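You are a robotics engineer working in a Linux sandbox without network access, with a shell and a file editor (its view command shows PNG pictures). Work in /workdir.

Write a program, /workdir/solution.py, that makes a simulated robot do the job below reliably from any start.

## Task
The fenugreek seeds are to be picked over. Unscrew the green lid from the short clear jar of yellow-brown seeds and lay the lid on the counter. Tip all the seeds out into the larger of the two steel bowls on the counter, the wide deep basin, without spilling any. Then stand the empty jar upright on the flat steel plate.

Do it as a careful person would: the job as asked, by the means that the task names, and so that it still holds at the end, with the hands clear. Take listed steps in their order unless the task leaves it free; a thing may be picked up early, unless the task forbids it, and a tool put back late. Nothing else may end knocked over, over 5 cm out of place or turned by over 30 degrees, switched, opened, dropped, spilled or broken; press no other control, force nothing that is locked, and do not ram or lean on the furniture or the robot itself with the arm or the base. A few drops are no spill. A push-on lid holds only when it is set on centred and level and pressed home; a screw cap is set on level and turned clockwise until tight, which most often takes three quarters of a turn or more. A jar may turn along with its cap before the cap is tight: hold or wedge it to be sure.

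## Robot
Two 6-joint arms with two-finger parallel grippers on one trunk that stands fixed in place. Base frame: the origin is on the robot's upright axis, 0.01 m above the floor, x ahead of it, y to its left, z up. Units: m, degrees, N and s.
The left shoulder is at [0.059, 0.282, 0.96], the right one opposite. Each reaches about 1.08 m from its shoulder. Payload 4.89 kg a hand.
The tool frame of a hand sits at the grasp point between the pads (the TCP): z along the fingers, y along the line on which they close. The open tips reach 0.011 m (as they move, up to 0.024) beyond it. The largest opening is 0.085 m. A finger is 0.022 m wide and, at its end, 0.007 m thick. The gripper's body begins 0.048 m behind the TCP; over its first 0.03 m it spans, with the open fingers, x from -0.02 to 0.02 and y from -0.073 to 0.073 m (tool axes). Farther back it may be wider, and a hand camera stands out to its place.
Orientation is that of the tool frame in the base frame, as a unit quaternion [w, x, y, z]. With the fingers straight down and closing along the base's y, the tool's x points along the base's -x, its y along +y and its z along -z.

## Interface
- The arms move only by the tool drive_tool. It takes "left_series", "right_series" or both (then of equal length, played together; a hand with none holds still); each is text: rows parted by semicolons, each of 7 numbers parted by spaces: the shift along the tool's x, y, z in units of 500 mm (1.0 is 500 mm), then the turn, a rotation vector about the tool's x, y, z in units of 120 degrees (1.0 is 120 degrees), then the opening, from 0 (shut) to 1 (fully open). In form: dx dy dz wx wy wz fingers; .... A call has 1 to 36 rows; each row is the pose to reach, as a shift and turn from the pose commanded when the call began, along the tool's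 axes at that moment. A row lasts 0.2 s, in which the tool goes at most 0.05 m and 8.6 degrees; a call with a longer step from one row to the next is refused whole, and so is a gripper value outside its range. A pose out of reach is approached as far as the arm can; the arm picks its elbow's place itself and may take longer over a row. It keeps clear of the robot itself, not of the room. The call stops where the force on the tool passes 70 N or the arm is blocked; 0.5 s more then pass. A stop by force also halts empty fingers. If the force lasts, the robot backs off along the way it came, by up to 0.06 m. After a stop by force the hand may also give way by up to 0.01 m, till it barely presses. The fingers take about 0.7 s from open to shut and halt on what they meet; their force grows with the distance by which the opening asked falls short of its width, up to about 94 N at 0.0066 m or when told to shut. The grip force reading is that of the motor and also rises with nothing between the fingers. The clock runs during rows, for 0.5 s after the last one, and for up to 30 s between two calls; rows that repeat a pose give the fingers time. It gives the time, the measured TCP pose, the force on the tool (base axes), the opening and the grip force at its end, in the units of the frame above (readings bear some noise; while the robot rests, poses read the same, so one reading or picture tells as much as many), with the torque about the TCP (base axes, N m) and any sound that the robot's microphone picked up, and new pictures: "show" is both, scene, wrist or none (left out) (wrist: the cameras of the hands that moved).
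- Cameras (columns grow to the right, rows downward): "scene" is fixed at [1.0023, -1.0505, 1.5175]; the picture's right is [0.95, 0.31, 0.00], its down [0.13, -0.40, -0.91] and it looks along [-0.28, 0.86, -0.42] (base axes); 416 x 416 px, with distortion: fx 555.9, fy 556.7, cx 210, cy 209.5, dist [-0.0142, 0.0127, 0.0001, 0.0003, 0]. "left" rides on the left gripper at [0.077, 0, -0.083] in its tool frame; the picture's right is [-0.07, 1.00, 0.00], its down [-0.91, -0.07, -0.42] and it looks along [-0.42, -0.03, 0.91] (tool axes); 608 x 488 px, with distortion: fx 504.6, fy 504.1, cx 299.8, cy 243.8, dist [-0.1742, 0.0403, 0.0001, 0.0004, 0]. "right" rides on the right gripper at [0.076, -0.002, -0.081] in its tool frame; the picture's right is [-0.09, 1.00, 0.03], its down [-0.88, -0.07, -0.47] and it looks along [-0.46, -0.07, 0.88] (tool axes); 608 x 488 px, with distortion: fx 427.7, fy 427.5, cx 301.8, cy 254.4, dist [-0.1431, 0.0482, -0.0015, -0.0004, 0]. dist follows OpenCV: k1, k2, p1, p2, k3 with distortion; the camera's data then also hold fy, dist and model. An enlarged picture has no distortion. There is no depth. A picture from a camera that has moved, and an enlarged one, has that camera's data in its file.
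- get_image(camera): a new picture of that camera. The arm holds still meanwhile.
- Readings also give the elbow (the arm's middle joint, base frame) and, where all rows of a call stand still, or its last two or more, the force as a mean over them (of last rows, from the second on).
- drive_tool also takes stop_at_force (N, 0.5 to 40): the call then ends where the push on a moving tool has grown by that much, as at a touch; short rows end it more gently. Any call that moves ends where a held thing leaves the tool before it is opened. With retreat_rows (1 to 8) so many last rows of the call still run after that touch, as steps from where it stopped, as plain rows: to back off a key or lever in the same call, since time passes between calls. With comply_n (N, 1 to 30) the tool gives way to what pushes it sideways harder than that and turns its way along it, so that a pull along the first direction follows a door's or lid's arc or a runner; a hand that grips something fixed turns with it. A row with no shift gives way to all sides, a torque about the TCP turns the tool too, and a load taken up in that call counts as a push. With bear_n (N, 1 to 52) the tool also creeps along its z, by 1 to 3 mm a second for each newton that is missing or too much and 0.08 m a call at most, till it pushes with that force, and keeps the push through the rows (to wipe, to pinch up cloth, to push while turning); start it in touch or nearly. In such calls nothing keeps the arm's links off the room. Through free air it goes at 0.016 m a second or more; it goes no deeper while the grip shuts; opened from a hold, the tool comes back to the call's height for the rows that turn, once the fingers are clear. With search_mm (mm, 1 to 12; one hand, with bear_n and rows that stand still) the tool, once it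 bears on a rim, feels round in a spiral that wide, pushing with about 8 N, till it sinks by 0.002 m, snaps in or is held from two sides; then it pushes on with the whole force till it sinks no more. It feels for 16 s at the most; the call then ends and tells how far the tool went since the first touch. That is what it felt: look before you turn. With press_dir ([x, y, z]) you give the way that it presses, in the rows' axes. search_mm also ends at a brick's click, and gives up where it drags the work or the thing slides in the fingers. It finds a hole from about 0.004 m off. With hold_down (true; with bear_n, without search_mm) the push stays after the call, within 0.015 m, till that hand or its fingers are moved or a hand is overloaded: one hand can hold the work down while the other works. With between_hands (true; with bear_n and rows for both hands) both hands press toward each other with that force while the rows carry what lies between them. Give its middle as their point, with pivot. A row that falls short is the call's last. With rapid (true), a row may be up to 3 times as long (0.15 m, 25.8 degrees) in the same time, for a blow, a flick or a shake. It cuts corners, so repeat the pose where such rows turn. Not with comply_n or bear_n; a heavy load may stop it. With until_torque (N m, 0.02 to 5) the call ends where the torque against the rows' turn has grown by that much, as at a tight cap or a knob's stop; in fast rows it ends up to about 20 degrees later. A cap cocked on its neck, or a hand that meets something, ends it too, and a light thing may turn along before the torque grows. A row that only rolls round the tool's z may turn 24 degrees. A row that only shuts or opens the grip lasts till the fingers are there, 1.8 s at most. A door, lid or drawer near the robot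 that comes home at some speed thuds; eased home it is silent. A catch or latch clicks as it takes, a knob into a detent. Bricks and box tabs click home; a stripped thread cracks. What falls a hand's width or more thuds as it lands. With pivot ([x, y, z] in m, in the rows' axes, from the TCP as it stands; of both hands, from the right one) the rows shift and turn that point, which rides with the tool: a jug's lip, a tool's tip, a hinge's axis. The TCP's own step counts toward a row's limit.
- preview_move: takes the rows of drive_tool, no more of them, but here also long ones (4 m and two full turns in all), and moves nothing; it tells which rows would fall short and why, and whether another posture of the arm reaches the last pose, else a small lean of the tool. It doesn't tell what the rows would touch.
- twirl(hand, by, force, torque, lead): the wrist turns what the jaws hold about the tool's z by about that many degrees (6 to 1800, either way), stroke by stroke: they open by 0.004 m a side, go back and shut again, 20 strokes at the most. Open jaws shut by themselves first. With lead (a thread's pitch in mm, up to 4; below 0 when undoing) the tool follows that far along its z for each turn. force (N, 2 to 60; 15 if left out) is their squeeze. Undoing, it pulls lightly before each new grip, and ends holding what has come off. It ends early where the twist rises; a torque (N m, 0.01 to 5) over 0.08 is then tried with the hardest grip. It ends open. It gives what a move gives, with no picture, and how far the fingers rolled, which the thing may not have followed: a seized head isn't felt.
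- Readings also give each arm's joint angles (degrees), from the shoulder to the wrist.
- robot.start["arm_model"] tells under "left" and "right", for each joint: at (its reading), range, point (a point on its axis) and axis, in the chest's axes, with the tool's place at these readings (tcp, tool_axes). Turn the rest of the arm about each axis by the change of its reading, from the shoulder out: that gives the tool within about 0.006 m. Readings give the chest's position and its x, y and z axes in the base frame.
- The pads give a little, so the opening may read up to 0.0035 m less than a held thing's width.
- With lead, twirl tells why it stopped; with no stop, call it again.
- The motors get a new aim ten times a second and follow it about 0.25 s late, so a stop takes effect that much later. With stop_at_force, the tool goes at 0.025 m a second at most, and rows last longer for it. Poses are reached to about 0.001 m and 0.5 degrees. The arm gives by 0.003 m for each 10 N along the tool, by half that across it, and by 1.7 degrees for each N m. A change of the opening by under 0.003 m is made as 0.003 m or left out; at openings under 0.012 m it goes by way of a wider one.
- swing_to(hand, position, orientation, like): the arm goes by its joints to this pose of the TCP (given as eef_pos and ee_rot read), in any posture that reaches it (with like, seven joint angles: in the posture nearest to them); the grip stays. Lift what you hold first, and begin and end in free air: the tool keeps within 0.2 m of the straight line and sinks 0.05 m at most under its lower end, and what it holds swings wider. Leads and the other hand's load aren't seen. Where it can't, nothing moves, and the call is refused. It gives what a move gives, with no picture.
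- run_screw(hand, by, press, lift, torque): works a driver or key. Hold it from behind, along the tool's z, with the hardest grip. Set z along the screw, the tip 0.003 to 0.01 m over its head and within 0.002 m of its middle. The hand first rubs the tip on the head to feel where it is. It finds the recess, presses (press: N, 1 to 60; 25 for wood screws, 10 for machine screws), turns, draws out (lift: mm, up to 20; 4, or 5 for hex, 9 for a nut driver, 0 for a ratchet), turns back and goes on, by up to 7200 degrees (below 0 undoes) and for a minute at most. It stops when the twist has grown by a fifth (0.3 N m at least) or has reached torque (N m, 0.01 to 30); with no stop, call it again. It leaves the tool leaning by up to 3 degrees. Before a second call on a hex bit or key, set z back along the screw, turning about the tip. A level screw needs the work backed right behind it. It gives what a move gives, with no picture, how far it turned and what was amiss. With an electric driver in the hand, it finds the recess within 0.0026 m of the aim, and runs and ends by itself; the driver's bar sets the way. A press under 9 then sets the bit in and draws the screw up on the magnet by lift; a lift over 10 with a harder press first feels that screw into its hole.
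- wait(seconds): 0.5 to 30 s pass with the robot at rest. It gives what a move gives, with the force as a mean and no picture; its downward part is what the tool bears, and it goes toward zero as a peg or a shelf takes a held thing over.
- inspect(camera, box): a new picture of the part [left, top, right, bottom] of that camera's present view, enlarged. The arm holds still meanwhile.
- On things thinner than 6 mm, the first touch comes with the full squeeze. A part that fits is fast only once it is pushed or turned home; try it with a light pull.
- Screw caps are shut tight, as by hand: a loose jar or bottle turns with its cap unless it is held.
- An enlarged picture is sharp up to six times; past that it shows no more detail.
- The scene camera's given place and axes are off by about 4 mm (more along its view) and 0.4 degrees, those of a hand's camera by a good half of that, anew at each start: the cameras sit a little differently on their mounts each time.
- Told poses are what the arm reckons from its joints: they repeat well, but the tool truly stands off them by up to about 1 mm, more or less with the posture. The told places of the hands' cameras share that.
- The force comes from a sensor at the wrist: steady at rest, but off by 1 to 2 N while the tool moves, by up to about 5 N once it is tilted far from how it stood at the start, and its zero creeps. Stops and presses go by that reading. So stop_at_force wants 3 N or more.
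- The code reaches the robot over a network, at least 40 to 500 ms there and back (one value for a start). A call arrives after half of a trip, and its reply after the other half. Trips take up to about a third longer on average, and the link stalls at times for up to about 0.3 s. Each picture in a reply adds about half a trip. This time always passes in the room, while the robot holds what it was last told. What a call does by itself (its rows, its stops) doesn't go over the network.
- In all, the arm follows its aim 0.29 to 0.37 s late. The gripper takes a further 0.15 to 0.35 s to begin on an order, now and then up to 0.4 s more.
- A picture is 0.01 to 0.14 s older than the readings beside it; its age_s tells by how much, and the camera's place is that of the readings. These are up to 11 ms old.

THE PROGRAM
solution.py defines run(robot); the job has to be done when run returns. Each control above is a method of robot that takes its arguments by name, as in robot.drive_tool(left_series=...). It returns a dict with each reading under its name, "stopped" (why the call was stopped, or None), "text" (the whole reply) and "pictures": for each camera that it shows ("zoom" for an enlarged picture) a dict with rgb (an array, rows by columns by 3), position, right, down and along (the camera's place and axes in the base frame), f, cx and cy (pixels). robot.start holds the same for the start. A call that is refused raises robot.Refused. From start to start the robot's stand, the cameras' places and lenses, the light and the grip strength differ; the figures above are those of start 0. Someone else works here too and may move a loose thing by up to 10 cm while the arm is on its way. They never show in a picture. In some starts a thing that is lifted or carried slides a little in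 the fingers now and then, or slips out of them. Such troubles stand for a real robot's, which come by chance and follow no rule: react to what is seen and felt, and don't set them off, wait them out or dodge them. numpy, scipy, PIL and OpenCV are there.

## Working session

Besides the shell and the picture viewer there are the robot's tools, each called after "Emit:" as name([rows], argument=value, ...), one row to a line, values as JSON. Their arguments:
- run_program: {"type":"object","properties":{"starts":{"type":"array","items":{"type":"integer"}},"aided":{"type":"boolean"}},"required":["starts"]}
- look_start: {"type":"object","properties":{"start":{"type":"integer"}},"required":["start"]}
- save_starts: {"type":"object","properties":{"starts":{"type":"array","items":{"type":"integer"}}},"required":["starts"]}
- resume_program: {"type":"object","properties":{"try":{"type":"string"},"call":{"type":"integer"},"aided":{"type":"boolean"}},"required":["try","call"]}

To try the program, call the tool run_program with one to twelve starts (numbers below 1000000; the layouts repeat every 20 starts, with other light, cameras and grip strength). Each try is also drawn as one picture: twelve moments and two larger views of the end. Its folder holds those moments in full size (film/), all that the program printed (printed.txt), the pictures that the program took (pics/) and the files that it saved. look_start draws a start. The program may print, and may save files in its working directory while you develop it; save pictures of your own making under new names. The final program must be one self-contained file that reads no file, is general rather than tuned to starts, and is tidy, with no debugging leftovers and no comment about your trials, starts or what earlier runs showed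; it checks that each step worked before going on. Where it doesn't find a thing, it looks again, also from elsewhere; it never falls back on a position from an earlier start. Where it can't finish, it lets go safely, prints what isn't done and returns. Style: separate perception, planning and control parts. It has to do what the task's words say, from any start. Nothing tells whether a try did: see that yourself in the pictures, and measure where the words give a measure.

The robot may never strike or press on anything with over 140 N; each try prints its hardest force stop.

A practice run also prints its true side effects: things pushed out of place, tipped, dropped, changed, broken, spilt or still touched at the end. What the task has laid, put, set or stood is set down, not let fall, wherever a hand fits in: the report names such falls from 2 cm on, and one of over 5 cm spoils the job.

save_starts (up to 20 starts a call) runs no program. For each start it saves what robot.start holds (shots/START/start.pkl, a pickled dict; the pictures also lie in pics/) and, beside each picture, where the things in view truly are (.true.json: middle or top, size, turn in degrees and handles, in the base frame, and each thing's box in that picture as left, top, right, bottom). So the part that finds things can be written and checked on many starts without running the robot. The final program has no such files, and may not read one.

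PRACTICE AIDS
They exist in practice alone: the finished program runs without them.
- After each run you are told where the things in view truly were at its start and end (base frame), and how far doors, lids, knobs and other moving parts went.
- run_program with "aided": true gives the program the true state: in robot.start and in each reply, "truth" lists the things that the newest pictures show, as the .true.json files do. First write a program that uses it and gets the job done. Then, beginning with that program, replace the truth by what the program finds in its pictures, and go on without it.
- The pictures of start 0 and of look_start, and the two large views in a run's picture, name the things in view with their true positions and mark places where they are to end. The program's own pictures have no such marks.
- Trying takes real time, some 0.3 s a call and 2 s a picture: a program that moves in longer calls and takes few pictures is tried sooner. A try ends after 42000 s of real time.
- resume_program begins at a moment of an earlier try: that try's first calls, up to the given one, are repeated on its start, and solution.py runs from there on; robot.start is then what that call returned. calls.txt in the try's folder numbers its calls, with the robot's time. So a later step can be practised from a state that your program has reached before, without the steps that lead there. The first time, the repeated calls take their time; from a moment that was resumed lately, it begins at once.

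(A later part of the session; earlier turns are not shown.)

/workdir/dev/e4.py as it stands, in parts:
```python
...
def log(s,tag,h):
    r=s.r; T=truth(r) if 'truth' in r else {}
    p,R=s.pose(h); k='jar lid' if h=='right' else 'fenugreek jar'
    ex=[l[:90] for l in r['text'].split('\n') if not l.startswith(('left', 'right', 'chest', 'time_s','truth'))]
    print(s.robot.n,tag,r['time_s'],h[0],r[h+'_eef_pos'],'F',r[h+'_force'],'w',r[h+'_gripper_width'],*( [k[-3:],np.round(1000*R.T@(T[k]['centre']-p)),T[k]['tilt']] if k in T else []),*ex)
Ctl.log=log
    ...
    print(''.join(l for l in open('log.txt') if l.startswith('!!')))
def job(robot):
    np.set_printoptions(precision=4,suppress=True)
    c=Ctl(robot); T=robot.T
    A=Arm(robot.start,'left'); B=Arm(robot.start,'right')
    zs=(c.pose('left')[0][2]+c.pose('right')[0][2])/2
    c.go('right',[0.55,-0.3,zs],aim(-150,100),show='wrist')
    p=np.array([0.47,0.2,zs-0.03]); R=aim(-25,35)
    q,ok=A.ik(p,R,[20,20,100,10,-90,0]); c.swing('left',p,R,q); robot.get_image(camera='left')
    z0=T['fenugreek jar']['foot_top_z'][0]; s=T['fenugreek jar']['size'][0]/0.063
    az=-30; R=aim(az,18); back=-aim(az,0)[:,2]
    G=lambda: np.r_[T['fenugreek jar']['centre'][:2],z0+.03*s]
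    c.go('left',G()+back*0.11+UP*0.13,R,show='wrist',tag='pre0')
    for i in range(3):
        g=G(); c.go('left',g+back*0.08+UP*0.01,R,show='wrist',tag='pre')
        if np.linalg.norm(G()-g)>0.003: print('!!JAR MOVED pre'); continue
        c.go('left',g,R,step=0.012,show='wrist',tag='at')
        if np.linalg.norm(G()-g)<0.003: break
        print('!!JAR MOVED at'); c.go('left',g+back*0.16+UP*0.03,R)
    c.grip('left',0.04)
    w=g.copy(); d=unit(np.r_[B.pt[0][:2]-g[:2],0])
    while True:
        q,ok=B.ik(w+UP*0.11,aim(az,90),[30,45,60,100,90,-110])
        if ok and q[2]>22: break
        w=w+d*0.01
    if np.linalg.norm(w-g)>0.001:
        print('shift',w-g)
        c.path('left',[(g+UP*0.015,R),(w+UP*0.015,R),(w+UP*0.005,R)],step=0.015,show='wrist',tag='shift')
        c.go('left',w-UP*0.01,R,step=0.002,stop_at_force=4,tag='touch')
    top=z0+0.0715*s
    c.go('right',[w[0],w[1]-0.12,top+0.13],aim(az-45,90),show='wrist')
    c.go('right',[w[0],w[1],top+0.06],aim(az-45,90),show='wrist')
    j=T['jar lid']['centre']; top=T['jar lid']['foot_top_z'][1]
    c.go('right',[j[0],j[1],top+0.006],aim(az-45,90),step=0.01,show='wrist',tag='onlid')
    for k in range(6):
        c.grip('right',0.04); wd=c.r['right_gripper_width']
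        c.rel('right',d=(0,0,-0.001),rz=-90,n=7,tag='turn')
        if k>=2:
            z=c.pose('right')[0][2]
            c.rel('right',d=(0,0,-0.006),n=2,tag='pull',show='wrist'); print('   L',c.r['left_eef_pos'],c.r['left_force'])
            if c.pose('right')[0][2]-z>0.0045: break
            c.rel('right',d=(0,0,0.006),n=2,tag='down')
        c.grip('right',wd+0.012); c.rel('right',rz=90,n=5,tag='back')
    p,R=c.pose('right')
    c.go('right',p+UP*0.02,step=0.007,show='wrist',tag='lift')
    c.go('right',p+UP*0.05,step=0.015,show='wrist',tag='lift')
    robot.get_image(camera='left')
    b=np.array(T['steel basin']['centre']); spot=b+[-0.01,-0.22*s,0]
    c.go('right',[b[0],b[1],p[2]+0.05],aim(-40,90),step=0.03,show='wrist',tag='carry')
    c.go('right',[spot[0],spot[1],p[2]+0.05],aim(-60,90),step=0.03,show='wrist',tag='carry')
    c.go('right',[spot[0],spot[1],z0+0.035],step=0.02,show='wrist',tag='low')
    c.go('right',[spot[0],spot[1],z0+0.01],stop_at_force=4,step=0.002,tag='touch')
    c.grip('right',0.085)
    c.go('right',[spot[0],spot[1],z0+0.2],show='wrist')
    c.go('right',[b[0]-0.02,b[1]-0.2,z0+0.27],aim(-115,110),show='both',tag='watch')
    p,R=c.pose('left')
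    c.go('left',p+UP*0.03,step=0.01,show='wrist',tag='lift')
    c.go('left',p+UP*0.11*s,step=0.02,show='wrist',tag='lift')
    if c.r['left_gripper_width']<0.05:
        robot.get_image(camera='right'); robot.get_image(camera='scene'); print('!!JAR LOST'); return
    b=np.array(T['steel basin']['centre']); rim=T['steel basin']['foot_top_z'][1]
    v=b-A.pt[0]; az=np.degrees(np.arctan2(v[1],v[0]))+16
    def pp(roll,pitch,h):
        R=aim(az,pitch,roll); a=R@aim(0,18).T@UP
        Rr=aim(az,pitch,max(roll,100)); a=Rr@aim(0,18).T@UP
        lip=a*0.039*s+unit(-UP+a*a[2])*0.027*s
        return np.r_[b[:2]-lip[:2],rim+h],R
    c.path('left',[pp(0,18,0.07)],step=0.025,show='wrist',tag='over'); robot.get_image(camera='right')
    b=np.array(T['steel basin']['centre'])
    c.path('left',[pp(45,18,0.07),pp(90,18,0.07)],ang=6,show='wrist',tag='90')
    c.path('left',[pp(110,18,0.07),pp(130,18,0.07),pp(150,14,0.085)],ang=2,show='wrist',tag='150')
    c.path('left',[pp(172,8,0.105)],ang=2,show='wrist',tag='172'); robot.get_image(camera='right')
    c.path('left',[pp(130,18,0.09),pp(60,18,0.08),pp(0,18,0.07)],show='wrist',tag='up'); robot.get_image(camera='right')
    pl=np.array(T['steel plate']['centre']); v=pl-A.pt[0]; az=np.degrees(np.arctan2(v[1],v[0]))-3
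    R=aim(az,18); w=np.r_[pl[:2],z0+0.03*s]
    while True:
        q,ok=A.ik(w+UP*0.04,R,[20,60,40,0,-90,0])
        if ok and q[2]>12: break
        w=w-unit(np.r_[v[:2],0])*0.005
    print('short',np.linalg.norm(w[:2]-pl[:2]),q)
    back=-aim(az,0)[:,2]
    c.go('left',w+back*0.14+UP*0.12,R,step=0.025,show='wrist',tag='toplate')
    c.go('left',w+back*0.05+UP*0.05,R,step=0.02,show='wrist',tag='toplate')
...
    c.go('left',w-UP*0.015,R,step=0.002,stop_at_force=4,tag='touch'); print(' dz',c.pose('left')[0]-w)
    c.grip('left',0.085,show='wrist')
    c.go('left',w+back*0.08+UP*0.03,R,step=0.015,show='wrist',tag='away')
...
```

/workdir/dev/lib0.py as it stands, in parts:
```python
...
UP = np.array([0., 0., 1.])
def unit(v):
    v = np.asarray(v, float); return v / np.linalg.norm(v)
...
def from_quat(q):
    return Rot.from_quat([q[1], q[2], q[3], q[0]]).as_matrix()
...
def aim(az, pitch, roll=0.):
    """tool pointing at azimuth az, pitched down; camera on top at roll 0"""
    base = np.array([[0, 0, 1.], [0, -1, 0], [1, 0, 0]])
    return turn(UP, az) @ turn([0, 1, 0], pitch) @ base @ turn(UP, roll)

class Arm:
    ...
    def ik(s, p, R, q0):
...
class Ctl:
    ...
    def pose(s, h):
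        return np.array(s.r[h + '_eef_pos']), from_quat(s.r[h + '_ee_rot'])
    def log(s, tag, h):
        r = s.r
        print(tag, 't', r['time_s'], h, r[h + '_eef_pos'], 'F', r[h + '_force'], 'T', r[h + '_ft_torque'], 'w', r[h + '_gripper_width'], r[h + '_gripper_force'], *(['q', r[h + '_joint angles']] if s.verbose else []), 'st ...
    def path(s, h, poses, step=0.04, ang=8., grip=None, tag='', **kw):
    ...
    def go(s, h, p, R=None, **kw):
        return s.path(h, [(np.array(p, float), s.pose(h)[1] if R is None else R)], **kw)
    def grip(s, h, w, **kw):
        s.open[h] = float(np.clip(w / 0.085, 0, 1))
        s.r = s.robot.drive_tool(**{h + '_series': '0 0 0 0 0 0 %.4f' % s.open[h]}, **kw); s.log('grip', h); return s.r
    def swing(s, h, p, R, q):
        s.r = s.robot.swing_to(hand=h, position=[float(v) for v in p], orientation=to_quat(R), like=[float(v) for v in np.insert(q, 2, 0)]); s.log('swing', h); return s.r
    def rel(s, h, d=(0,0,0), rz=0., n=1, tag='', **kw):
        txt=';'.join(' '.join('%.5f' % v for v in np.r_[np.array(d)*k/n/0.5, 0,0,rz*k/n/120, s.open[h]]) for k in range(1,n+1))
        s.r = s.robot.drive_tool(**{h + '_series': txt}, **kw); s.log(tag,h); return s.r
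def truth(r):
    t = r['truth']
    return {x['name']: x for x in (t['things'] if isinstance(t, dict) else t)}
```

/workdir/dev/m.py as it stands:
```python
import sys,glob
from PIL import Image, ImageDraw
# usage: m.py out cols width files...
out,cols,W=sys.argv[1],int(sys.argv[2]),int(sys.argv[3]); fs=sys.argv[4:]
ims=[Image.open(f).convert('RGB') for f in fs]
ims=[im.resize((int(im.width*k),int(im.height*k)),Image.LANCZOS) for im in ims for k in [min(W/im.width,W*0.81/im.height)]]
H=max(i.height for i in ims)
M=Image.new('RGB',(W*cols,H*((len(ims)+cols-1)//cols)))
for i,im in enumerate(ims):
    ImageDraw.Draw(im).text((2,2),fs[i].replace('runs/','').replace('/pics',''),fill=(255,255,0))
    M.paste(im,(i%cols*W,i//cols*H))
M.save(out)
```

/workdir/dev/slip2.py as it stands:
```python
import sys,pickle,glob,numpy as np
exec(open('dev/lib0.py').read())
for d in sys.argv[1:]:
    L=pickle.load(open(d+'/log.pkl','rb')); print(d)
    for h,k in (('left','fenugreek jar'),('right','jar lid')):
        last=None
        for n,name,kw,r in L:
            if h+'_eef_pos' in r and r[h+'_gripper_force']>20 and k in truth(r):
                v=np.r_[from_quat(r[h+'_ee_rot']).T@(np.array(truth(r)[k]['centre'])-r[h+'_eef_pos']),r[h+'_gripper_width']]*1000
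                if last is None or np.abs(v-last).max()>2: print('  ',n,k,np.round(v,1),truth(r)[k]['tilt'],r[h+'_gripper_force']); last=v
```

```bash
cd /workdir; python3 - <<'E'
s=open('dev/e4.py').read()
s=s[:s.index('def job(robot):')]
s=s.replace("k='jar lid' if h=='right' else 'fenugreek jar'","k=s.k if h=='left' else 'fenugreek jar'").replace("'w',r[h+'_gripper_width'],","'w',r[h+'_gripper_width'],np.round(r[h+'_joint angles']).astype(int)[[0,1,3,4,5,6]],")
s+='''
def job(robot):
    np.set_printoptions(precision=4,suppress=True)
    c=Ctl(robot); T=robot.T; c.k='jar lid'
    A=Arm(robot.start,'left'); B=Arm(robot.start,'right')
    zs=(c.pose('left')[0][2]+c.pose('right')[0][2])/2
    c.go('left',[0.56,0.24,zs],aim(155,98),show='wrist')
    p=np.array([0.47,-0.2,zs-0.03]); R=aim(28,32)
    q,ok=B.ik(p,R,[20,20,100,10,-90,0]); c.swing('right',p,R,q); robot.get_image(camera='right')
    z0=T['fenugreek jar']['foot_top_z'][0]; s=T['fenugreek jar']['size'][0]/0.063
    az=20; R=aim(az,18); back=-aim(az,0)[:,2]
    G=lambda h=0.032: np.r_[T['fenugreek jar']['centre'][:2],z0+h*s]
    c.go('right',G()+back*0.11+UP*0.13,R,show='wrist',tag='pre0')
    for i in range(3):
        g=G(); c.go('right',g+back*0.08+UP*0.01,R,show='wrist',tag='pre')
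        if np.linalg.norm(G()-g)>0.003: print('!!JAR MOVED pre',g,G()); continue
        c.go('right',g+back*0.004+UP*0.003,R,step=0.012,show='wrist',tag='at')
        if np.linalg.norm(G()-g)<0.003: break
        print('!!JAR MOVED at',g,G()); c.go('right',g+back*0.16+UP*0.03,R)
    c.grip('right',0.04)
    w=g.copy(); top=z0+0.0715*s
    q,ok=A.ik(np.r_[w[:2],top],aim(90,90),[20,30,80,110,90,-70]); a0=max(az-40,90-(q[5]+171)); a1=az+40; print('stroke',a0,a1)
    c.path('left',[(np.array([w[0],w[1]+0.05,top+0.2]),aim(90,90)),(np.array([w[0],w[1],top+0.12]),aim(az,90))],show='wrist')
    c.go('left',[w[0],w[1],top+0.05],aim(a0,90),show='wrist')
    j=T['jar lid']['centre']; top=T['jar lid']['foot_top_z'][1]
    c.go('left',[j[0],j[1],top+0.004],aim(a0,90),step=0.01,show='wrist',tag='onlid')
    for k in range(8):
        c.grip('left',0.04); wd=c.r['left_gripper_width']
        c.rel('left',d=(0,0,-0.001),rz=a0-a1,n=6,tag='turn')
        if k>=2:
            z=c.pose('left')[0][2]
            c.rel('left',d=(0,0,-0.006),n=2,tag='pull'); print('   R',c.r['right_eef_pos'],c.r['right_force'])
            if c.pose('left')[0][2]-z>0.0045: break
            c.rel('left',d=(0,0,0.006),n=2,tag='down')
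        c.grip('left',wd+0.012); c.rel('left',rz=a1-a0,n=5,tag='back')
    p,R=c.pose('left')
    c.go('left',p+UP*0.02,step=0.007,show='wrist',tag='lift')
    spot=w+[0.06,0.13,0]
    c.go('left',[spot[0],spot[1],p[2]+0.02],step=0.02,show='wrist',tag='carry')
    robot.get_image(camera='right')
    c.go('left',[spot[0],spot[1],z0+0.035],step=0.02,show='wrist',tag='low')
    if c.r['left_gripper_width']<0.05: print('!!LID LOST')
    c.go('left',[spot[0],spot[1],z0+0.01],stop_at_force=4,step=0.002,tag='touch')
    c.grip('left',0.085)
    c.go('left',[spot[0],spot[1],z0+0.25],show='wrist')
    c.grip('right',0.085); c.go('right',g+back*0.08+UP*0.01,step=0.015,show='wrist'); c.go('right',g+back*0.13+UP*0.15)
    b=np.array(T['steel basin']['centre'])
    c.go('right',[b[0]-0.15,b[1]-0.16,z0+0.27],aim(45,25),show='both',tag='watch')
    c.k='fenugreek jar'
    def plane(p): 
        v=p-A.pt[0]; return np.degrees(np.arctan2(v[1],v[0])+np.arcsin(0.133/np.hypot(*v[:2])))
    P2=35; H=0.036
    g=G(H); az=plane(g)-14; R=aim(az,P2); back=-aim(az,0)[:,2]
    p=g+back*0.08+UP*0.2; q,ok=A.ik(p,R,[10,30,110,200,70,165]); print(q,ok); c.swing('left',p,R,q); robot.get_image(camera='left')
    for i in range(3):
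        g=G(H); c.go('left',g+back*0.06+UP*0.04,R,show='wrist',tag='pre')
        if np.linalg.norm(G(H)-g)>0.003: print('!!JAR MOVED pre2',g,G(H)); continue
        c.go('left',g+back*0.005,R,step=0.012,show='wrist',tag='at')
        if np.linalg.norm(G(H)-g)<0.003: break
        print('!!JAR MOVED at2',g,G(H)); c.go('left',g+back*0.1+UP*0.1,R)
    c.grip('left',0.04,show='wrist')
    p,R=c.pose('left')
    c.go('left',p+UP*0.03,step=0.01,show='wrist',tag='lift')
    c.go('left',p+UP*0.11*s,step=0.02,show='wrist',tag='lift')
    if c.r['left_gripper_width']<0.05:
        robot.get_image(camera='right'); robot.get_image(camera='scene'); print('!!JAR LOST'); return
    b=np.array(T['steel basin']['centre']); rim=T['steel basin']['foot_top_z'][1]
    az=plane(b)-14
    def pp(roll,pitch,h):
        R=aim(az,pitch,roll)
        Rr=aim(az,pitch,roll) if roll>105 else aim(az,14,105); a=Rr@aim(0,P2).T@UP
        lip=a*(0.069-H)*s+unit(-UP+a*a[2])*0.027*s+Rr[:,2]*0.005+a*0.02
        return np.r_[b[:2]-lip[:2],rim+h],R
    c.path('left',[pp(0,P2,0.075)],step=0.025,show='wrist',tag='over'); robot.get_image(camera='right')
    b=np.array(T['steel basin']['centre'])
    c.path('left',[pp(50,25,0.07),pp(105,14,0.07)],ang=6,show='wrist',tag='105')
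    c.path('left',[pp(125,9,0.075),pp(150,3,0.1)],ang=2,show='wrist',tag='150')
    c.path('left',[pp(175,-6,0.12)],ang=2,show='wrist',tag='175'); robot.get_image(camera='right')
    c.path('left',[pp(130,12,0.11),pp(60,25,0.09),pp(0,P2,0.08)],show='wrist',tag='up'); robot.get_image(camera='right')
    if c.r['left_gripper_width']<0.05: print('!!JAR LOST2')
    pl=np.array(T['steel plate']['centre']); v=pl-A.pt[0]; az=plane(pl)-12
    R=aim(az,P2); back=-aim(az,0)[:,2]; w=np.r_[pl[:2],z0+H*s]+back*0.005
    while True:
        q,ok=A.ik(w+UP*0.04,R,[20,60,40,160,75,170])
        if ok and q[2]>12: break
        w=w-unit(np.r_[v[:2],0])*0.005
    print('short',np.linalg.norm(w[:2]-pl[:2]),q)
    c.go('left',w+back*0.14+UP*0.12,R,step=0.025,show='wrist',tag='toplate')
    c.go('left',w+back*0.05+UP*0.05,R,step=0.02,show='wrist',tag='toplate')
    c.go('left',w+UP*0.025,R,step=0.01,show='wrist',tag='overplate'); robot.get_image(camera='right')
    c.go('left',w-UP*0.015,R,step=0.002,stop_at_force=4,tag='touch'); print(' dz',c.pose('left')[0]-w)
    c.grip('left',0.085,show='both')
    c.go('left',w+back*0.07+UP*0.05,R,step=0.015,show='wrist',tag='away')
    c.go('left',w+back*0.14+UP*0.15,R,show='both',tag='away'); robot.get_image(camera='right')
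'''
open('dev/e6.py','w').write(s)
E
cat dev/lib0.py dev/e6.py > solution.py
```

```text
(no output)
```

Emit:
run_program(starts=[26,31], aided=true)

```text
start 26: the program ran to its end; ended at 118 s after 62 calls; force stops 0; side effects: none; picture: runs/009_start26/film.png
truly, at the start (base frame, m): fenugreek jar middle [0.703, 0.03, 0.989], turned -95.0 degrees; steel basin middle [0.714, -0.21, 0.993], turned -95.0 degrees; steel plate middle [0.991, -0.137, 0.961], turned -95.0 degrees; jar lid middle [0.703, 0.03, 1.023], turned -95.0 degrees
truly, at the end (base frame, m): fenugreek jar middle [0.975, -0.128, 0.994], turned -93.0 degrees; steel basin middle [0.714, -0.21, 0.993], turned -95.0 degrees; steel plate middle [0.991, -0.137, 0.961], turned -95.0 degrees; jar lid middle [0.763, 0.16, 0.959], turned -167.0 degrees; steel bowl middle [0.884, -0.358, 0.979], turned -112.0 degrees; top drawer unit drawer middle [0.748, -0.337, 0.815], slid to 0.0 (shut 0.0, open 0.512)
truly, parts that move: top drawer unit drawer slides from 0 (shut) to 512 (open) mm: 0 at the start, 0 to 0 on the way, 0 at the end; kitchen scale tare button slides from 0 (shut) to 2 (open) mm: -0 at the start, -0 to -0 on the way, -0 at the end

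start 31: the program ran to its end; ended at 140 s after 68 calls; force stops 0; side effects: none; picture: runs/009_start31/film.png
truly, at the start (base frame, m): fenugreek jar middle [0.597, 0.207, 0.953], turned -83.0 degrees; steel basin middle [0.655, -0.017, 0.957], turned -83.0 degrees; steel plate middle [0.904, 0.107, 0.926], turned -83.0 degrees; jar lid middle [0.597, 0.207, 0.986], turned -83.0 degrees
truly, at the end (base frame, m): fenugreek jar middle [0.906, 0.106, 0.958], turned -84.0 degrees; steel basin middle [0.655, -0.017, 0.957], turned -83.0 degrees; steel plate middle [0.904, 0.107, 0.926], turned -83.0 degrees; jar lid middle [0.657, 0.337, 0.924], turned -148.0 degrees; steel bowl middle [0.913, -0.103, 0.943], turned -61.0 degrees; top drawer unit drawer middle [0.713, -0.132, 0.785], slid to 0.0 (shut 0.0, open 0.497)
truly, parts that move: top drawer unit drawer slides from 0 (shut) to 497 (open) mm: 0 at the start, 0 to 0 on the way, 0 at the end; kitchen scale tare button slides from 0 (shut) to 2 (open) mm: -0 at the start, -0 to -0 on the way, -0 at the end; second drawer unit drawer slides from 0 (shut) to 497 (open) mm: 0 at the start, 0 to 0 on the way, 0 at the end
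```

```bash
cd /workdir; grep -v -e ' back ' -e ' grip ' runs/009_start26/log.txt | sed 's/  */ /g' | cut -c1-150; python3 dev/slip2.py runs/009_*
```

```text
1 1.9 l [0.5603, 0.2404, 1.3323] F [0.0, 0.4, 1.4] w 0.0851 [ 4 4 59 71 87 -21] lid [-174. -129. 336.] 0
2 swing 5.8 r [0.4697, -0.2004, 1.3028] F [-2.5, -3.2, 1.9] w 0.0851 [ -3 -12 81 -57 -64 -18] jar [-98. -93. 433.] 0
4 pre0 8.2 r [0.6003, -0.0072, 1.1163] F [-2.8, -4.2, 2.0] w 0.0851 [ 29 13 90 -5 -99 3] jar [-88. 0. 143.] 0
5 pre 9.7 r [0.6288, 0.0018, 0.9956] F [-3.5, -3.7, 2.4] w 0.0851 [ 28 22 97 11 -98 3] jar [18. -1. 78.] 0
6 at 11.8 r [0.6991, 0.0286, 0.9896] F [-3.0, -3.8, 1.6] w 0.0851 [ 28 31 83 7 -98 2] jar [ 1. -0. 4.] 0
stroke -11.977928503931139 60
8 17.6 l [0.7027, 0.0294, 1.1514] F [-1.3, -0.2, 0.6] w 0.0851 [ 21 38 38 76 90 -139] lid [ 1. 0. 128.] 0
9 19.2 l [0.7028, 0.03, 1.0807] F [-1.0, 0.4, 0.5] w 0.0851 [ 21 36 51 87 90 -171] lid [ 2. 1. 58.] 0
10 onlid 21.0 l [0.7044, 0.0297, 1.0348] F [-0.5, 0.7, 0.2] w 0.0851 [ 21 36 58 93 90 -171] lid [-0. 1. 12.] 0
12 turn 24.4 l [0.7042, 0.0295, 1.0361] F [0.6, 0.1, 0.3] w 0.0688 [ 21 36 58 94 90 -99] lid [-0. 0. 12.] 0
16 turn 31.5 l [0.7042, 0.0291, 1.0372] F [-0.2, -0.2, 0.6] w 0.0692 [ 21 36 57 93 90 -99] lid [-0. -0. 13.] 0
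20 turn 37.8 l [0.7039, 0.0291, 1.0376] F [0.6, -0.7, 0.8] w 0.0688 [ 21 36 57 93 90 -99] lid [-0. 0. 13.] 0
21 pull 38.8 l [0.7041, 0.0293, 1.0404] F [0.8, 0.1, -9.1] w 0.0688 [ 21 36 57 93 90 -99] lid [-0. 0. 12.] 0
 R [0.6992, 0.0288, 0.9927] [-4.2, -3.8, 8.4]
22 down 39.9 l [0.7045, 0.0293, 1.0378] F [-1.7, -0.3, -0.3] w 0.0688 [ 21 36 57 93 90 -99] lid [-1. -0. 13.] 0
26 turn 46.3 l [0.7039, 0.0293, 1.0389] F [-0.6, 0.7, -0.7] w 0.0683 [ 21 36 57 93 90 -99] lid [-0. 0. 13.] 0
27 pull 47.4 l [0.704, 0.0291, 1.0443] F [-0.7, 0.1, -0.7] w 0.0683 [ 21 36 56 92 90 -99] lid [-0. 0. 12.] 0
 R [0.6991, 0.0286, 0.9898] [-3.9, -4.7, 3.9]
28 lift 48.6 l [0.7039, 0.0293, 1.0641] F [-0.7, -0.1, -1.6] w 0.0683 [ 21 36 54 90 90 -99] lid [-0. 0. 13.] 0
29 carry 51.0 l [0.7632, 0.1597, 1.0648] F [-0.2, -0.2, -0.4] w 0.0683 [ 10 35 54 90 90 -110] lid [ 0. -0. 13.] 0
31 low 52.6 l [0.7633, 0.1601, 0.9847] F [0.1, 0.0, -0.1] w 0.0683 [ 10 37 64 101 90 -110] lid [-0. -0. 13.] 0
32 touch 55.1 l [0.7635, 0.16, 0.972] F [-0.7, -0.5, 0.7] w 0.0683 [ 10 37 66 102 90 -110] lid [-0. -0. 13.] 0 stopped in row 10 (left hand): the forc
34 58.5 l [0.7622, 0.1606, 1.2] F [-0.9, -0.1, -0.2] w 0.0851 [ 10 41 24 66 90 -110] lid [ -0. 1. 241.] 0
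36 61.7 r [0.6281, 0.0026, 0.996] F [-2.3, -3.3, 1.3] w 0.0849 [ 29 22 96 11 -99 3] jar [18. 1. 79.] 0
37 63.4 r [0.5803, -0.0146, 1.1365] F [-2.6, -3.3, 0.6] w 0.0849 [ 30 10 91 -8 -100 3] jar [-100. -0. 170.] 0
38 watch 66.0 r [0.5645, -0.3603, 1.2172] F [-0.9, -2.5, 1.6] w 0.0849 [-37 5 90 -66 -26 -70] jar [ -54. -182. 433.] 0
[ 12.6538 3.7857 106.2661 162.9101 71.7965 166.6808] True
39 swing 72.4 l [0.6388, 0.0751, 1.1907] F [1.1, 2.4, -1.1] w 0.0851 [ 13 4 106 163 72 167] jar [-120. 1. 181.] 0
41 pre 74.2 l [0.654, 0.0634, 1.0305] F [1.7, 2.8, -0.7] w 0.0851 [ 14 19 116 188 73 167] jar [ 1. -0. 74.] 0
42 at 76.1 l [0.6996, 0.0319, 0.9896] F [1.5, 2.6, -0.1] w 0.0851 [ 16 28 108 189 74 168] jar [ 3. -0. 5.] 0
44 lift 79.3 l [0.6996, 0.0322, 1.0201] F [0.6, 2.8, -0.9] w 0.0681 [ 16 26 106 185 74 168] jar [3. 0. 6.] 0
45 lift 81.0 l [0.6993, 0.0317, 1.1139] F [0.7, 2.3, -1.5] w 0.0681 [ 16 18 101 172 74 168] jar [3. 0. 5.] 0
46 over 83.8 l [0.7657, -0.2034, 1.1102] F [1.3, 2.4, -0.8] w 0.0681 [ 29 44 61 158 73 168] jar [3. 1. 6.] 1
48 105 88.4 l [0.7663, -0.2036, 1.1049] F [2.0, 3.8, -0.4] w 0.0676 [ 28 49 67 191 69 69] jar [4. 0. 7.] 93
49 150 94.0 l [0.7317, -0.2118, 1.1354] F [1.9, 3.6, 0.2] w 0.0676 [ 30 49 70 206 70 29] jar [5. 0. 6.] 132
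50 175 97.5 l [0.7115, -0.2071, 1.1548] F [2.1, 4.8, -0.5] w 0.0676 [ 30 50 71 217 70 7] jar [ 5. -1. 6.] 150
52 up 103.1 l [0.7658, -0.2032, 1.1151] F [1.7, 2.3, 0.1] w 0.0676 [ 29 44 60 157 73 168] jar [3. 1. 6.] 0
short 0.0199859679011648 [ 20.823 72.8562 16.6733 143.5948 77.758 171.2559]
54 toplate 105.6 l [0.8604, -0.0446, 1.1109] F [1.5, 1.0, -0.8] w 0.0676 [ 18 41 65 160 76 170] jar [4. 1. 7.] 0
55 toplate 107.7 l [0.9337, -0.097, 1.0404] F [1.6, 3.2, -0.7] w 0.0672 [ 20 59 43 156 77 171] jar [3. 0. 6.] 2
56 overplate 109.6 l [0.9741, -0.1261, 1.0163] F [1.4, 2.4, -1.5] w 0.0672 [ 21 73 18 145 78 171] jar [3. 1. 5.] 2
58 touch 113.2 l [0.9737, -0.1258, 0.9946] F [1.0, 2.4, 0.5] w 0.0672 [ 21 73 21 149 78 171] jar [4. 1. 3.] 4 stopped in row 14 (left hand): the force
 dz [-0.0004 0.0006 0.004 ]
60 away 116.6 l [0.9167, -0.0852, 1.0402] F [1.4, 3.0, -0.8] w 0.0849 [ 20 55 50 160 76 171] jar [ 3. 0. 86.] 0
61 away 118.1 l [0.8603, -0.045, 1.1398] F [1.5, 2.6, 0.0] w 0.0849 [ 18 40 62 156 75 170] jar [-38. 0. 200.] 0
runs/009_start26
   11 fenugreek jar [-0.1  0.3 46.1 68.8] 0 73.6
   16 fenugreek jar [-0.2  0.  48.2 69.2] 0 74.1
   27 fenugreek jar [-0.1  0.1 55.3 68.3] 0 73.5
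   28 fenugreek jar [-0.3  0.4 75.1 68.3] 0 74.0
   29 fenugreek jar [-142.9   13.6   75.6   68.3] 0 73.9
   31 fenugreek jar [-143.2   13.5   -4.5   68.3] 0 73.5
   32 fenugreek jar [-143.2   13.3  -17.2   68.3] 0 74.4
   43 fenugreek jar [ 2.5  0.7  5.8 68.1] 0 73.7
   49 fenugreek jar [ 4.7  0.   6.4 67.6] 132 73.7
   58 fenugreek jar [ 3.7  0.6  2.9 67.2] 4 73.9
   7 jar lid [33.   1.4 -5.6 68.3] 0 73.6
   21 jar lid [35.   1.6 -6.3 68.3] 0 73.6
   27 jar lid [41.6  1.5 -8.5 68.3] 0 73.7
   28 jar lid [ 59.7   1.6 -14.4  68.3] 0 74.1
   29 jar lid [  91.7 -102.    79.9   68.3] 0 73.5
   31 jar lid [  15.7 -102.5  104.5   68.3] 0 73.8
   32 jar lid [   3.3 -102.5  108.5   68.3] 0 73.9
runs/009_start31
   11 fenugreek jar [ 0.9  0.4 45.3 66.5] 0 62.8
   20 fenugreek jar [-0.3  0.  47.7 66.9] 0 62.9
   32 fenugreek jar [ 0.9 -0.2 50.  66.1] 0 63.3
   33 fenugreek jar [ 0.8 -0.2 55.6 66.1] 0 63.3
   34 fenugreek jar [ 1.2  0.2 76.2 66.1] 0 63.2
   35 fenugreek jar [-141.7   14.3   75.7   66.1] 0 62.8
   37 fenugreek jar [-142.1   14.4   -2.4   66.1] 0 62.6
   38 fenugreek jar [-141.9   14.   -14.9   66.1] 0 62.3
   49 fenugreek jar [ 2.2 -0.3  7.1 66.1] 0 62.4
   7 jar lid [32.1  0.3 -4.7 65.7] 0 62.8
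   26 jar lid [34.8 -0.6 -5.1 65.7] 0 62.6
   33 jar lid [40.5  0.3 -7.5 65.7] 1 62.3
   34 jar lid [ 59.5   0.4 -13.7  65.7] 1 63.2
   35 jar lid [  90.4 -101.3   81.7   65.7] 1 62.9
   37 jar lid [  16.4 -101.2  105.9   65.7] 1 62.9
   38 jar lid [   4.  -101.2  109.9   65.7] 1 62.1
```

Emit:
run_program(starts=[100,201,302,403,504,605,707,808,910,1013,1116,1219], aided=true)

```text
start 100: the program ran to its end; ended at 123 s after 62 calls; force stops 0; side effects: none; picture: runs/010_start100/film.png
truly, at the start (base frame, m): fenugreek jar middle [0.65, 0.099, 0.862], turned -89.0 degrees; steel basin middle [0.68, -0.11, 0.865], turned -89.0 degrees; steel plate middle [0.917, -0.023, 0.837], turned -89.0 degrees; jar lid middle [0.65, 0.099, 0.891], turned -89.0 degrees
truly, at the end (base frame, m): fenugreek jar middle [0.917, -0.023, 0.866], turned -90.0 degrees; steel basin middle [0.68, -0.11, 0.865], turned -89.0 degrees; steel plate middle [0.917, -0.023, 0.837], turned -89.0 degrees; jar lid middle [0.71, 0.228, 0.835], turned -177.0 degrees; steel bowl middle [0.92, -0.263, 0.853], turned -59.0 degrees; top drawer unit drawer middle [0.721, -0.219, 0.708], slid to 0.0 (shut 0.0, open 0.452); saucepan middle [1.076, 0.287, 0.868], turned -89.0 degrees
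truly, parts that move: top drawer unit drawer slides from 0 (shut) to 452 (open) mm: 0 at the start, 0 to 0 on the way, 0 at the end; second drawer unit drawer slides from 0 (shut) to 452 (open) mm: 0 at the start, 0 to 0 on the way, 0 at the end; kitchen scale tare button slides from 0 (shut) to 2 (open) mm: -0 at the start, -0 to -0 on the way, -0 at the end

start 201: the program ran to its end; ended at 137 s after 62 calls; force stops 0; side effects: none; picture: runs/010_start201/film.png
truly, at the start (base frame, m): fenugreek jar middle [0.683, 0.078, 0.885], turned -93.0 degrees; steel basin middle [0.701, -0.136, 0.888], turned -93.0 degrees; steel plate middle [0.948, -0.061, 0.86], turned -93.0 degrees; jar lid middle [0.683, 0.078, 0.915], turned -93.0 degrees
truly, at the end (base frame, m): fenugreek jar middle [0.948, -0.061, 0.889], turned -91.0 degrees; steel basin middle [0.701, -0.136, 0.888], turned -93.0 degrees; steel plate middle [0.948, -0.061, 0.86], turned -93.0 degrees; jar lid middle [0.743, 0.209, 0.858], turned -177.0 degrees; steel bowl middle [0.934, -0.254, 0.876], turned -101.0 degrees; top drawer unit drawer middle [0.736, -0.25, 0.729], slid to 0.0 (shut 0.0, open 0.46); strainer middle [0.864, -0.42, 0.87], turned -143.0 degrees; saucepan middle [1.128, 0.244, 0.891], turned -93.0 degrees
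truly, parts that move: top drawer unit drawer slides from 0 (shut) to 460 (open) mm: 0 at the start, 0 to 0 on the way, 0 at the end; second drawer unit drawer slides from 0 (shut) to 460 (open) mm: 0 at the start, 0 to 0 on the way, 0 at the end; kitchen scale tare button slides from 0 (shut) to 2 (open) mm: -0 at the start, -0 to -0 on the way, -0 at the end

start 302: the program ran to its end; ended at 149 s after 68 calls; force stops 0; side effects: none; picture: runs/010_start302/film.png
truly, at the start (base frame, m): fenugreek jar middle [0.623, 0.147, 0.949], turned -85.0 degrees; steel basin middle [0.672, -0.076, 0.953], turned -85.0 degrees; steel plate middle [0.921, 0.037, 0.922], turned -85.0 degrees; jar lid middle [0.623, 0.147, 0.981], turned -85.0 degrees
truly, at the end (base frame, m): fenugreek jar middle [0.922, 0.039, 0.954], turned -85.0 degrees; steel basin middle [0.672, -0.076, 0.953], turned -85.0 degrees; steel plate middle [0.921, 0.037, 0.922], turned -85.0 degrees; jar lid middle [0.683, 0.278, 0.921], turned -123.0 degrees; steel bowl middle [0.878, -0.195, 0.939], turned -35.0 degrees; top drawer unit drawer middle [0.724, -0.191, 0.783], slid to 0.0 (shut 0.0, open 0.489); saucepan middle [1.069, 0.383, 0.956], turned -85.0 degrees
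truly, parts that move: top drawer unit drawer slides from 0 (shut) to 489 (open) mm: 0 at the start, 0 to 0 on the way, 0 at the end; kitchen scale tare button slides from 0 (shut) to 2 (open) mm: -0 at the start, -0 to -0 on the way, -0 at the end

start 403: the program ran to its end; ended at 141 s after 62 calls; force stops 0; side effects: none; picture: runs/010_start403/film.png
truly, at the start (base frame, m): fenugreek jar middle [0.729, 0.035, 0.842], turned -96.0 degrees; steel basin middle [0.736, -0.171, 0.845], turned -96.0 degrees; steel plate middle [0.975, -0.111, 0.818], turned -96.0 degrees
truly, at the end (base frame, m): fenugreek jar middle [0.973, -0.11, 0.846], turned -92.0 degrees; steel basin middle [0.736, -0.171, 0.845], turned -96.0 degrees; steel plate middle [0.975, -0.111, 0.818], turned -96.0 degrees; jar lid middle [0.789, 0.165, 0.816], turned -173.0 degrees; steel bowl middle [0.905, -0.35, 0.833], turned -59.0 degrees; top drawer unit drawer middle [0.764, -0.281, 0.693], slid to 0.0 (shut 0.0, open 0.44); saucepan middle [1.162, 0.172, 0.848], turned -96.0 degrees; steel tumbler middle [1.055, -0.377, 0.853], turned -141.0 degrees
truly, parts that move: top drawer unit drawer slides from 0 (shut) to 440 (open) mm: 0 at the start, 0 to 0 on the way, 0 at the end; second drawer unit drawer slides from 0 (shut) to 440 (open) mm: 0 at the start, 0 to 0 on the way, 0 at the end; right pot cupboard door turns from 0 (shut) to 94 (open) degrees: 0 at the start, 0 to 0 on the way, 0 at the end; kitchen scale tare button slides from 0 (shut) to 2 (open) mm: -0 at the start, -0 to -0 on the way, -0 at the end

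start 504: the program ran to its end; ended at 130 s after 68 calls; force stops 0; side effects: none; picture: runs/010_start504/film.png
truly, at the start (base frame, m): fenugreek jar middle [0.676, 0.099, 0.881], turned -91.0 degrees; steel basin middle [0.7, -0.113, 0.884], turned -91.0 degrees; steel plate middle [0.942, -0.032, 0.856], turned -91.0 degrees; jar lid middle [0.676, 0.099, 0.911], turned -91.0 degrees
truly, at the end (base frame, m): fenugreek jar middle [0.943, -0.033, 0.885], turned -91.0 degrees; steel basin middle [0.7, -0.113, 0.884], turned -91.0 degrees; steel plate middle [0.942, -0.032, 0.856], turned -91.0 degrees; jar lid middle [0.736, 0.229, 0.854], turned -114.0 degrees; steel bowl middle [0.873, -0.271, 0.872], turned -56.0 degrees; top drawer unit drawer middle [0.738, -0.224, 0.727], slid to 0.0 (shut 0.0, open 0.455); saucepan middle [1.112, 0.275, 0.887], turned -91.0 degrees; steel tumbler middle [1.066, -0.303, 0.892], turned -84.0 degrees
truly, parts that move: top drawer unit drawer slides from 0 (shut) to 455 (open) mm: 0 at the start, 0 to 0 on the way, 0 at the end; second drawer unit drawer slides from 0 (shut) to 455 (open) mm: 0 at the start, 0 to 0 on the way, 0 at the end; kitchen scale tare button slides from 0 (shut) to 2 (open) mm: -0 at the start, -0 to -0 on the way, -0 at the end

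start 605: the program ran to its end; ended at 137 s after 68 calls; force stops 0; side effects: none; picture: runs/010_start605/film.png
truly, at the start (base frame, m): fenugreek jar middle [0.696, 0.164, 0.99], turned -85.0 degrees; steel basin middle [0.748, -0.07, 0.993], turned -85.0 degrees; steel plate middle [1.009, 0.049, 0.961], turned -85.0 degrees; jar lid middle [0.696, 0.164, 1.023], turned -85.0 degrees
truly, at the end (base frame, m): fenugreek jar middle [1.009, 0.05, 0.994], turned -84.0 degrees; steel basin middle [0.748, -0.07, 0.993], turned -85.0 degrees; steel plate middle [1.009, 0.049, 0.961], turned -85.0 degrees; jar lid middle [0.756, 0.294, 0.959], turned -136.0 degrees; steel bowl middle [0.971, -0.193, 0.979], turned -74.0 degrees
truly, parts that move: top drawer unit drawer slides from 0 (shut) to 513 (open) mm: 0 at the start, 0 to 0 on the way, 0 at the end

start 707: the program ran to its end; ended at 143 s after 68 calls; force stops 0; side effects: none; picture: runs/010_start707/film.png
truly, at the start (base frame, m): fenugreek jar middle [0.648, 0.169, 0.898], turned -86.0 degrees; steel basin middle [0.693, -0.043, 0.902], turned -86.0 degrees; steel plate middle [0.93, 0.062, 0.873], turned -86.0 degrees; jar lid middle [0.648, 0.169, 0.929], turned -86.0 degrees
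truly, at the end (base frame, m): fenugreek jar middle [0.93, 0.062, 0.902], turned -86.0 degrees; steel basin middle [0.693, -0.043, 0.902], turned -86.0 degrees; steel plate middle [0.93, 0.062, 0.873], turned -86.0 degrees; jar lid middle [0.708, 0.3, 0.871], turned -136.0 degrees; steel bowl middle [0.944, -0.184, 0.889], turned -67.0 degrees; top drawer unit drawer middle [0.742, -0.152, 0.741], slid to 0.0 (shut 0.0, open 0.463); saucepan middle [1.073, 0.389, 0.904], turned -86.0 degrees; strainer middle [0.866, -0.341, 0.883], turned 175.0 degrees
truly, parts that move: top drawer unit drawer slides from 0 (shut) to 463 (open) mm: 0 at the start, 0 to 0 on the way, 0 at the end; kitchen scale tare button slides from 0 (shut) to 2 (open) mm: -0 at the start, -0 to -0 on the way, -0 at the end; second drawer unit drawer slides from 0 (shut) to 463 (open) mm: 0 at the start, 0 to 0 on the way, 0 at the end

start 808: the program ran to its end; ended at 133 s after 68 calls; force stops 0; side effects: none; picture: runs/010_start808/film.png
truly, at the start (base frame, m): fenugreek jar middle [0.703, 0.117, 0.848], turned -88.0 degrees; steel basin middle [0.74, -0.087, 0.851], turned -88.0 degrees; steel plate middle [0.97, 0.007, 0.823], turned -88.0 degrees; jar lid middle [0.703, 0.117, 0.877], turned -88.0 degrees
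truly, at the end (base frame, m): fenugreek jar middle [0.971, 0.007, 0.852], turned -88.0 degrees; steel basin middle [0.74, -0.087, 0.851], turned -88.0 degrees; steel plate middle [0.97, 0.007, 0.823], turned -88.0 degrees; jar lid middle [0.763, 0.247, 0.822], turned -121.0 degrees; steel bowl middle [0.931, -0.241, 0.839], turned -115.0 degrees; top drawer unit drawer middle [0.783, -0.193, 0.697], slid to 0.0 (shut 0.0, open 0.444); saucepan middle [1.115, 0.316, 0.854], turned -88.0 degrees; steel tumbler middle [1.057, -0.273, 0.859], turned -31.0 degrees
truly, parts that move: top drawer unit drawer slides from 0 (shut) to 444 (open) mm: 0 at the start, 0 to 0 on the way, 0 at the end; second drawer unit drawer slides from 0 (shut) to 444 (open) mm: 0 at the start, 0 to 0 on the way, 0 at the end; right pot cupboard door turns from 0 (shut) to 94 (open) degrees: 0 at the start, 0 to 0 on the way, 0 at the end; kitchen scale tare button slides from 0 (shut) to 2 (open) mm: -0 at the start, -0 to -0 on the way, -0 at the end

start 910: the program ran to its end; ended at 118 s after 62 calls; force stops 0; side effects: none; picture: runs/010_start910/film.png
truly, at the start (base frame, m): fenugreek jar middle [0.675, -0.012, 0.955], turned -96.0 degrees; steel basin middle [0.681, -0.243, 0.958], turned -96.0 degrees; steel plate middle [0.95, -0.178, 0.927], turned -96.0 degrees; jar lid middle [0.675, -0.012, 0.987], turned -96.0 degrees
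truly, at the end (base frame, m): fenugreek jar middle [0.945, -0.174, 0.959], turned -95.0 degrees; steel basin middle [0.681, -0.243, 0.958], turned -96.0 degrees; steel plate middle [0.95, -0.178, 0.927], turned -96.0 degrees; jar lid middle [0.735, 0.117, 0.926], turned -153.0 degrees; steel bowl middle [0.85, -0.432, 0.945], turned -48.0 degrees; top drawer unit drawer middle [0.711, -0.366, 0.787], slid to 0.0 (shut 0.0, open 0.494); strainer middle [0.815, -0.584, 0.938], turned 170.0 degrees; saucepan middle [1.162, 0.138, 0.961], turned -96.0 degrees
truly, parts that move: kitchen scale tare button slides from 0 (shut) to 2 (open) mm: -0 at the start, -0 to -0 on the way, -0 at the end; top drawer unit drawer slides from 0 (shut) to 494 (open) mm: 0 at the start, 0 to 0 on the way, 0 at the end

start 1013: the program ran to its end; ended at 162 s after 68 calls; force stops 0; side effects: none; picture: runs/010_start1013/film.png
truly, at the start (base frame, m): fenugreek jar middle [0.707, 0.164, 0.867], turned -85.0 degrees; steel basin middle [0.753, -0.041, 0.87], turned -85.0 degrees; steel plate middle [0.982, 0.065, 0.842], turned -85.0 degrees
truly, at the end (base frame, m): fenugreek jar middle [0.974, 0.07, 0.87], turned -81.0 degrees; steel basin middle [0.753, -0.041, 0.87], turned -85.0 degrees; steel plate middle [0.982, 0.065, 0.842], turned -85.0 degrees; jar lid middle [0.767, 0.294, 0.84], turned -138.0 degrees; steel bowl middle [0.956, -0.193, 0.857], turned -96.0 degrees; top drawer unit drawer middle [0.802, -0.146, 0.714], slid to 0.0 (shut 0.0, open 0.45); saucepan middle [1.116, 0.384, 0.872], turned -85.0 degrees; steel tumbler middle [1.113, -0.184, 0.878], turned -136.0 degrees; strainer middle [0.928, -0.313, 0.851], turned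 169.0 degrees
truly, parts that move: top drawer unit drawer slides from 0 (shut) to 450 (open) mm: 0 at the start, 0 to 0 on the way, 0 at the end; second drawer unit drawer slides from 0 (shut) to 450 (open) mm: 0 at the start, 0 to 0 on the way, 0 at the end; kitchen scale tare button slides from 0 (shut) to 2 (open) mm: -0 at the start, -0 to -0 on the way, -0 at the end

start 1116: the program ran to its end; ended at 136 s after 68 calls; force stops 0; side effects: none; picture: runs/010_start1116/film.png
truly, at the start (base frame, m): fenugreek jar middle [0.71, 0.189, 0.851], turned -86.0 degrees; steel basin middle [0.753, -0.015, 0.854], turned -86.0 degrees; steel plate middle [0.98, 0.085, 0.827], turned -86.0 degrees; jar lid middle [0.71, 0.189, 0.88], turned -86.0 degrees
truly, at the end (base frame, m): fenugreek jar middle [0.98, 0.086, 0.855], turned -88.0 degrees; steel basin middle [0.753, -0.015, 0.854], turned -86.0 degrees; steel plate middle [0.98, 0.085, 0.827], turned -86.0 degrees; jar lid middle [0.769, 0.318, 0.825], turned -149.0 degrees; steel bowl middle [1.025, -0.136, 0.842], turned -125.0 degrees; top drawer unit drawer middle [0.799, -0.119, 0.7], slid to 0.0 (shut 0.0, open 0.445); saucepan middle [1.118, 0.399, 0.857], turned -86.0 degrees; strainer middle [0.937, -0.254, 0.836], turned 148.0 degrees
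truly, parts that move: top drawer unit drawer slides from 0 (shut) to 445 (open) mm: 0 at the start, 0 to 0 on the way, 0 at the end; second drawer unit drawer slides from 0 (shut) to 445 (open) mm: 0 at the start, 0 to 0 on the way, 0 at the end; right pot cupboard door turns from 0 (shut) to 94 (open) degrees: 0 at the start, 0 to 0 on the way, 0 at the end; kitchen scale tare button slides from 0 (shut) to 2 (open) mm: -0 at the start, -0 to -0 on the way, -0 at the end

start 1219: the program ran to its end; ended at 138 s after 68 calls; force stops 0; side effects: none; picture: runs/010_start1219/film.png
truly, at the start (base frame, m): fenugreek jar middle [0.643, 0.123, 0.981], turned -87.0 degrees; steel basin middle [0.687, -0.11, 0.984], turned -87.0 degrees; steel plate middle [0.949, -0.001, 0.953], turned -87.0 degrees; jar lid middle [0.643, 0.123, 1.014], turned -87.0 degrees
truly, at the end (base frame, m): fenugreek jar middle [0.949, -0.001, 0.985], turned -87.0 degrees; steel basin middle [0.687, -0.11, 0.984], turned -87.0 degrees; steel plate middle [0.949, -0.001, 0.953], turned -87.0 degrees; jar lid middle [0.703, 0.253, 0.951], turned -116.0 degrees; steel bowl middle [0.93, -0.228, 0.971], turned -84.0 degrees
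truly, parts that move: top drawer unit drawer slides from 0 (shut) to 508 (open) mm: 0 at the start, 0 to 0 on the way, 0 at the end; kitchen scale tare button slides from 0 (shut) to 2 (open) mm: -0 at the start, -0 to -0 on the way, -0 at the end
```

```bash
cd /workdir; cat > dev/slip2.py <<'E'
import sys,pickle,glob,numpy as np
exec(open('dev/lib0.py').read())
for d in sys.argv[1:]:
    L=pickle.load(open(d+'/log.pkl','rb')); out=[]
    last={}
    for n,name,kw,r in L:
        h='left'
        if h+'_eef_pos' not in r or r[h+'_gripper_force']<20: continue
        R=from_quat(r[h+'_ee_rot']); k='jar lid' if R[2,2]<-0.95 else 'fenugreek jar'
        if k not in truth(r): continue
        v=np.r_[R.T@(np.array(truth(r)[k]['centre'])-r[h+'_eef_pos']),r[h+'_gripper_width']]*1000
        if k not in last or np.abs(v-last[k]).max()>2.8: out.append(f"{n} {k[-3:]} {np.round(v).astype(int)} {truth(r)[k]['tilt']};"); last[k]=v
        g=r[h+'_gripper_force']
    print(d[5:],g,*out)
E
python3 dev/slip2.py runs/010_*
```

```text
010_start100 35.9 11 lid [ 0  0 13 60] 0; 43 jar [ 1  0  5 62] 0;
010_start1013 87.0 11 lid [ 0  0 12 60] 0; 49 jar [ 3 -1  5 62] 0; 52 jar [-2 -1  2 61] 1; 58 jar [-1 -1 -6 61] 1;
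010_start1116 50.2 11 lid [ 0  0 13 60] 0; 49 jar [ 1  0  5 62] 0;
010_start1219 59.5 11 lid [ 0  0 13 68] 0; 49 jar [ 1  0  5 66] 0;
010_start201 73.6 11 lid [ 0  0 12 62] 0; 43 jar [ 2  0  5 63] 0;
010_start302 56.6 11 lid [ 0  0 14 65] 0; 49 jar [ 1 -1  6 65] 0;
010_start403 80.8 11 lid [ 0  0 11 59] 0; 43 jar [ 1  0  5 61] 0;
010_start504 40.5 11 lid [ 0  0 12 61] 0; 49 jar [ 1 -1  5 63] 0;
010_start605 57.8 11 lid [ 0  0 13 68] 0; 49 jar [ 1  0  6 68] 0;
010_start707 46.8 11 lid [ 0  0 11 62] 0; 49 jar [ 2  0  5 64] 0;
010_start808 35.0 11 lid [ 0  0 12 59] 0; 49 jar [ 2  0  5 61] 0;
010_start910 34.9 11 lid [ 0 -1 12 66] 0; 43 jar [ 2  0  5 66] 0; 52 jar [-1 -1  3 66] 5; 55 jar [-3 -1 -2 66] 5;
```

```bash
cd /workdir; python3 dev/m.py dev/a.png 7 280 $(ls runs/010_start1013/pics/*.png | grep -v 000_ )
```

```text
(no output)
```

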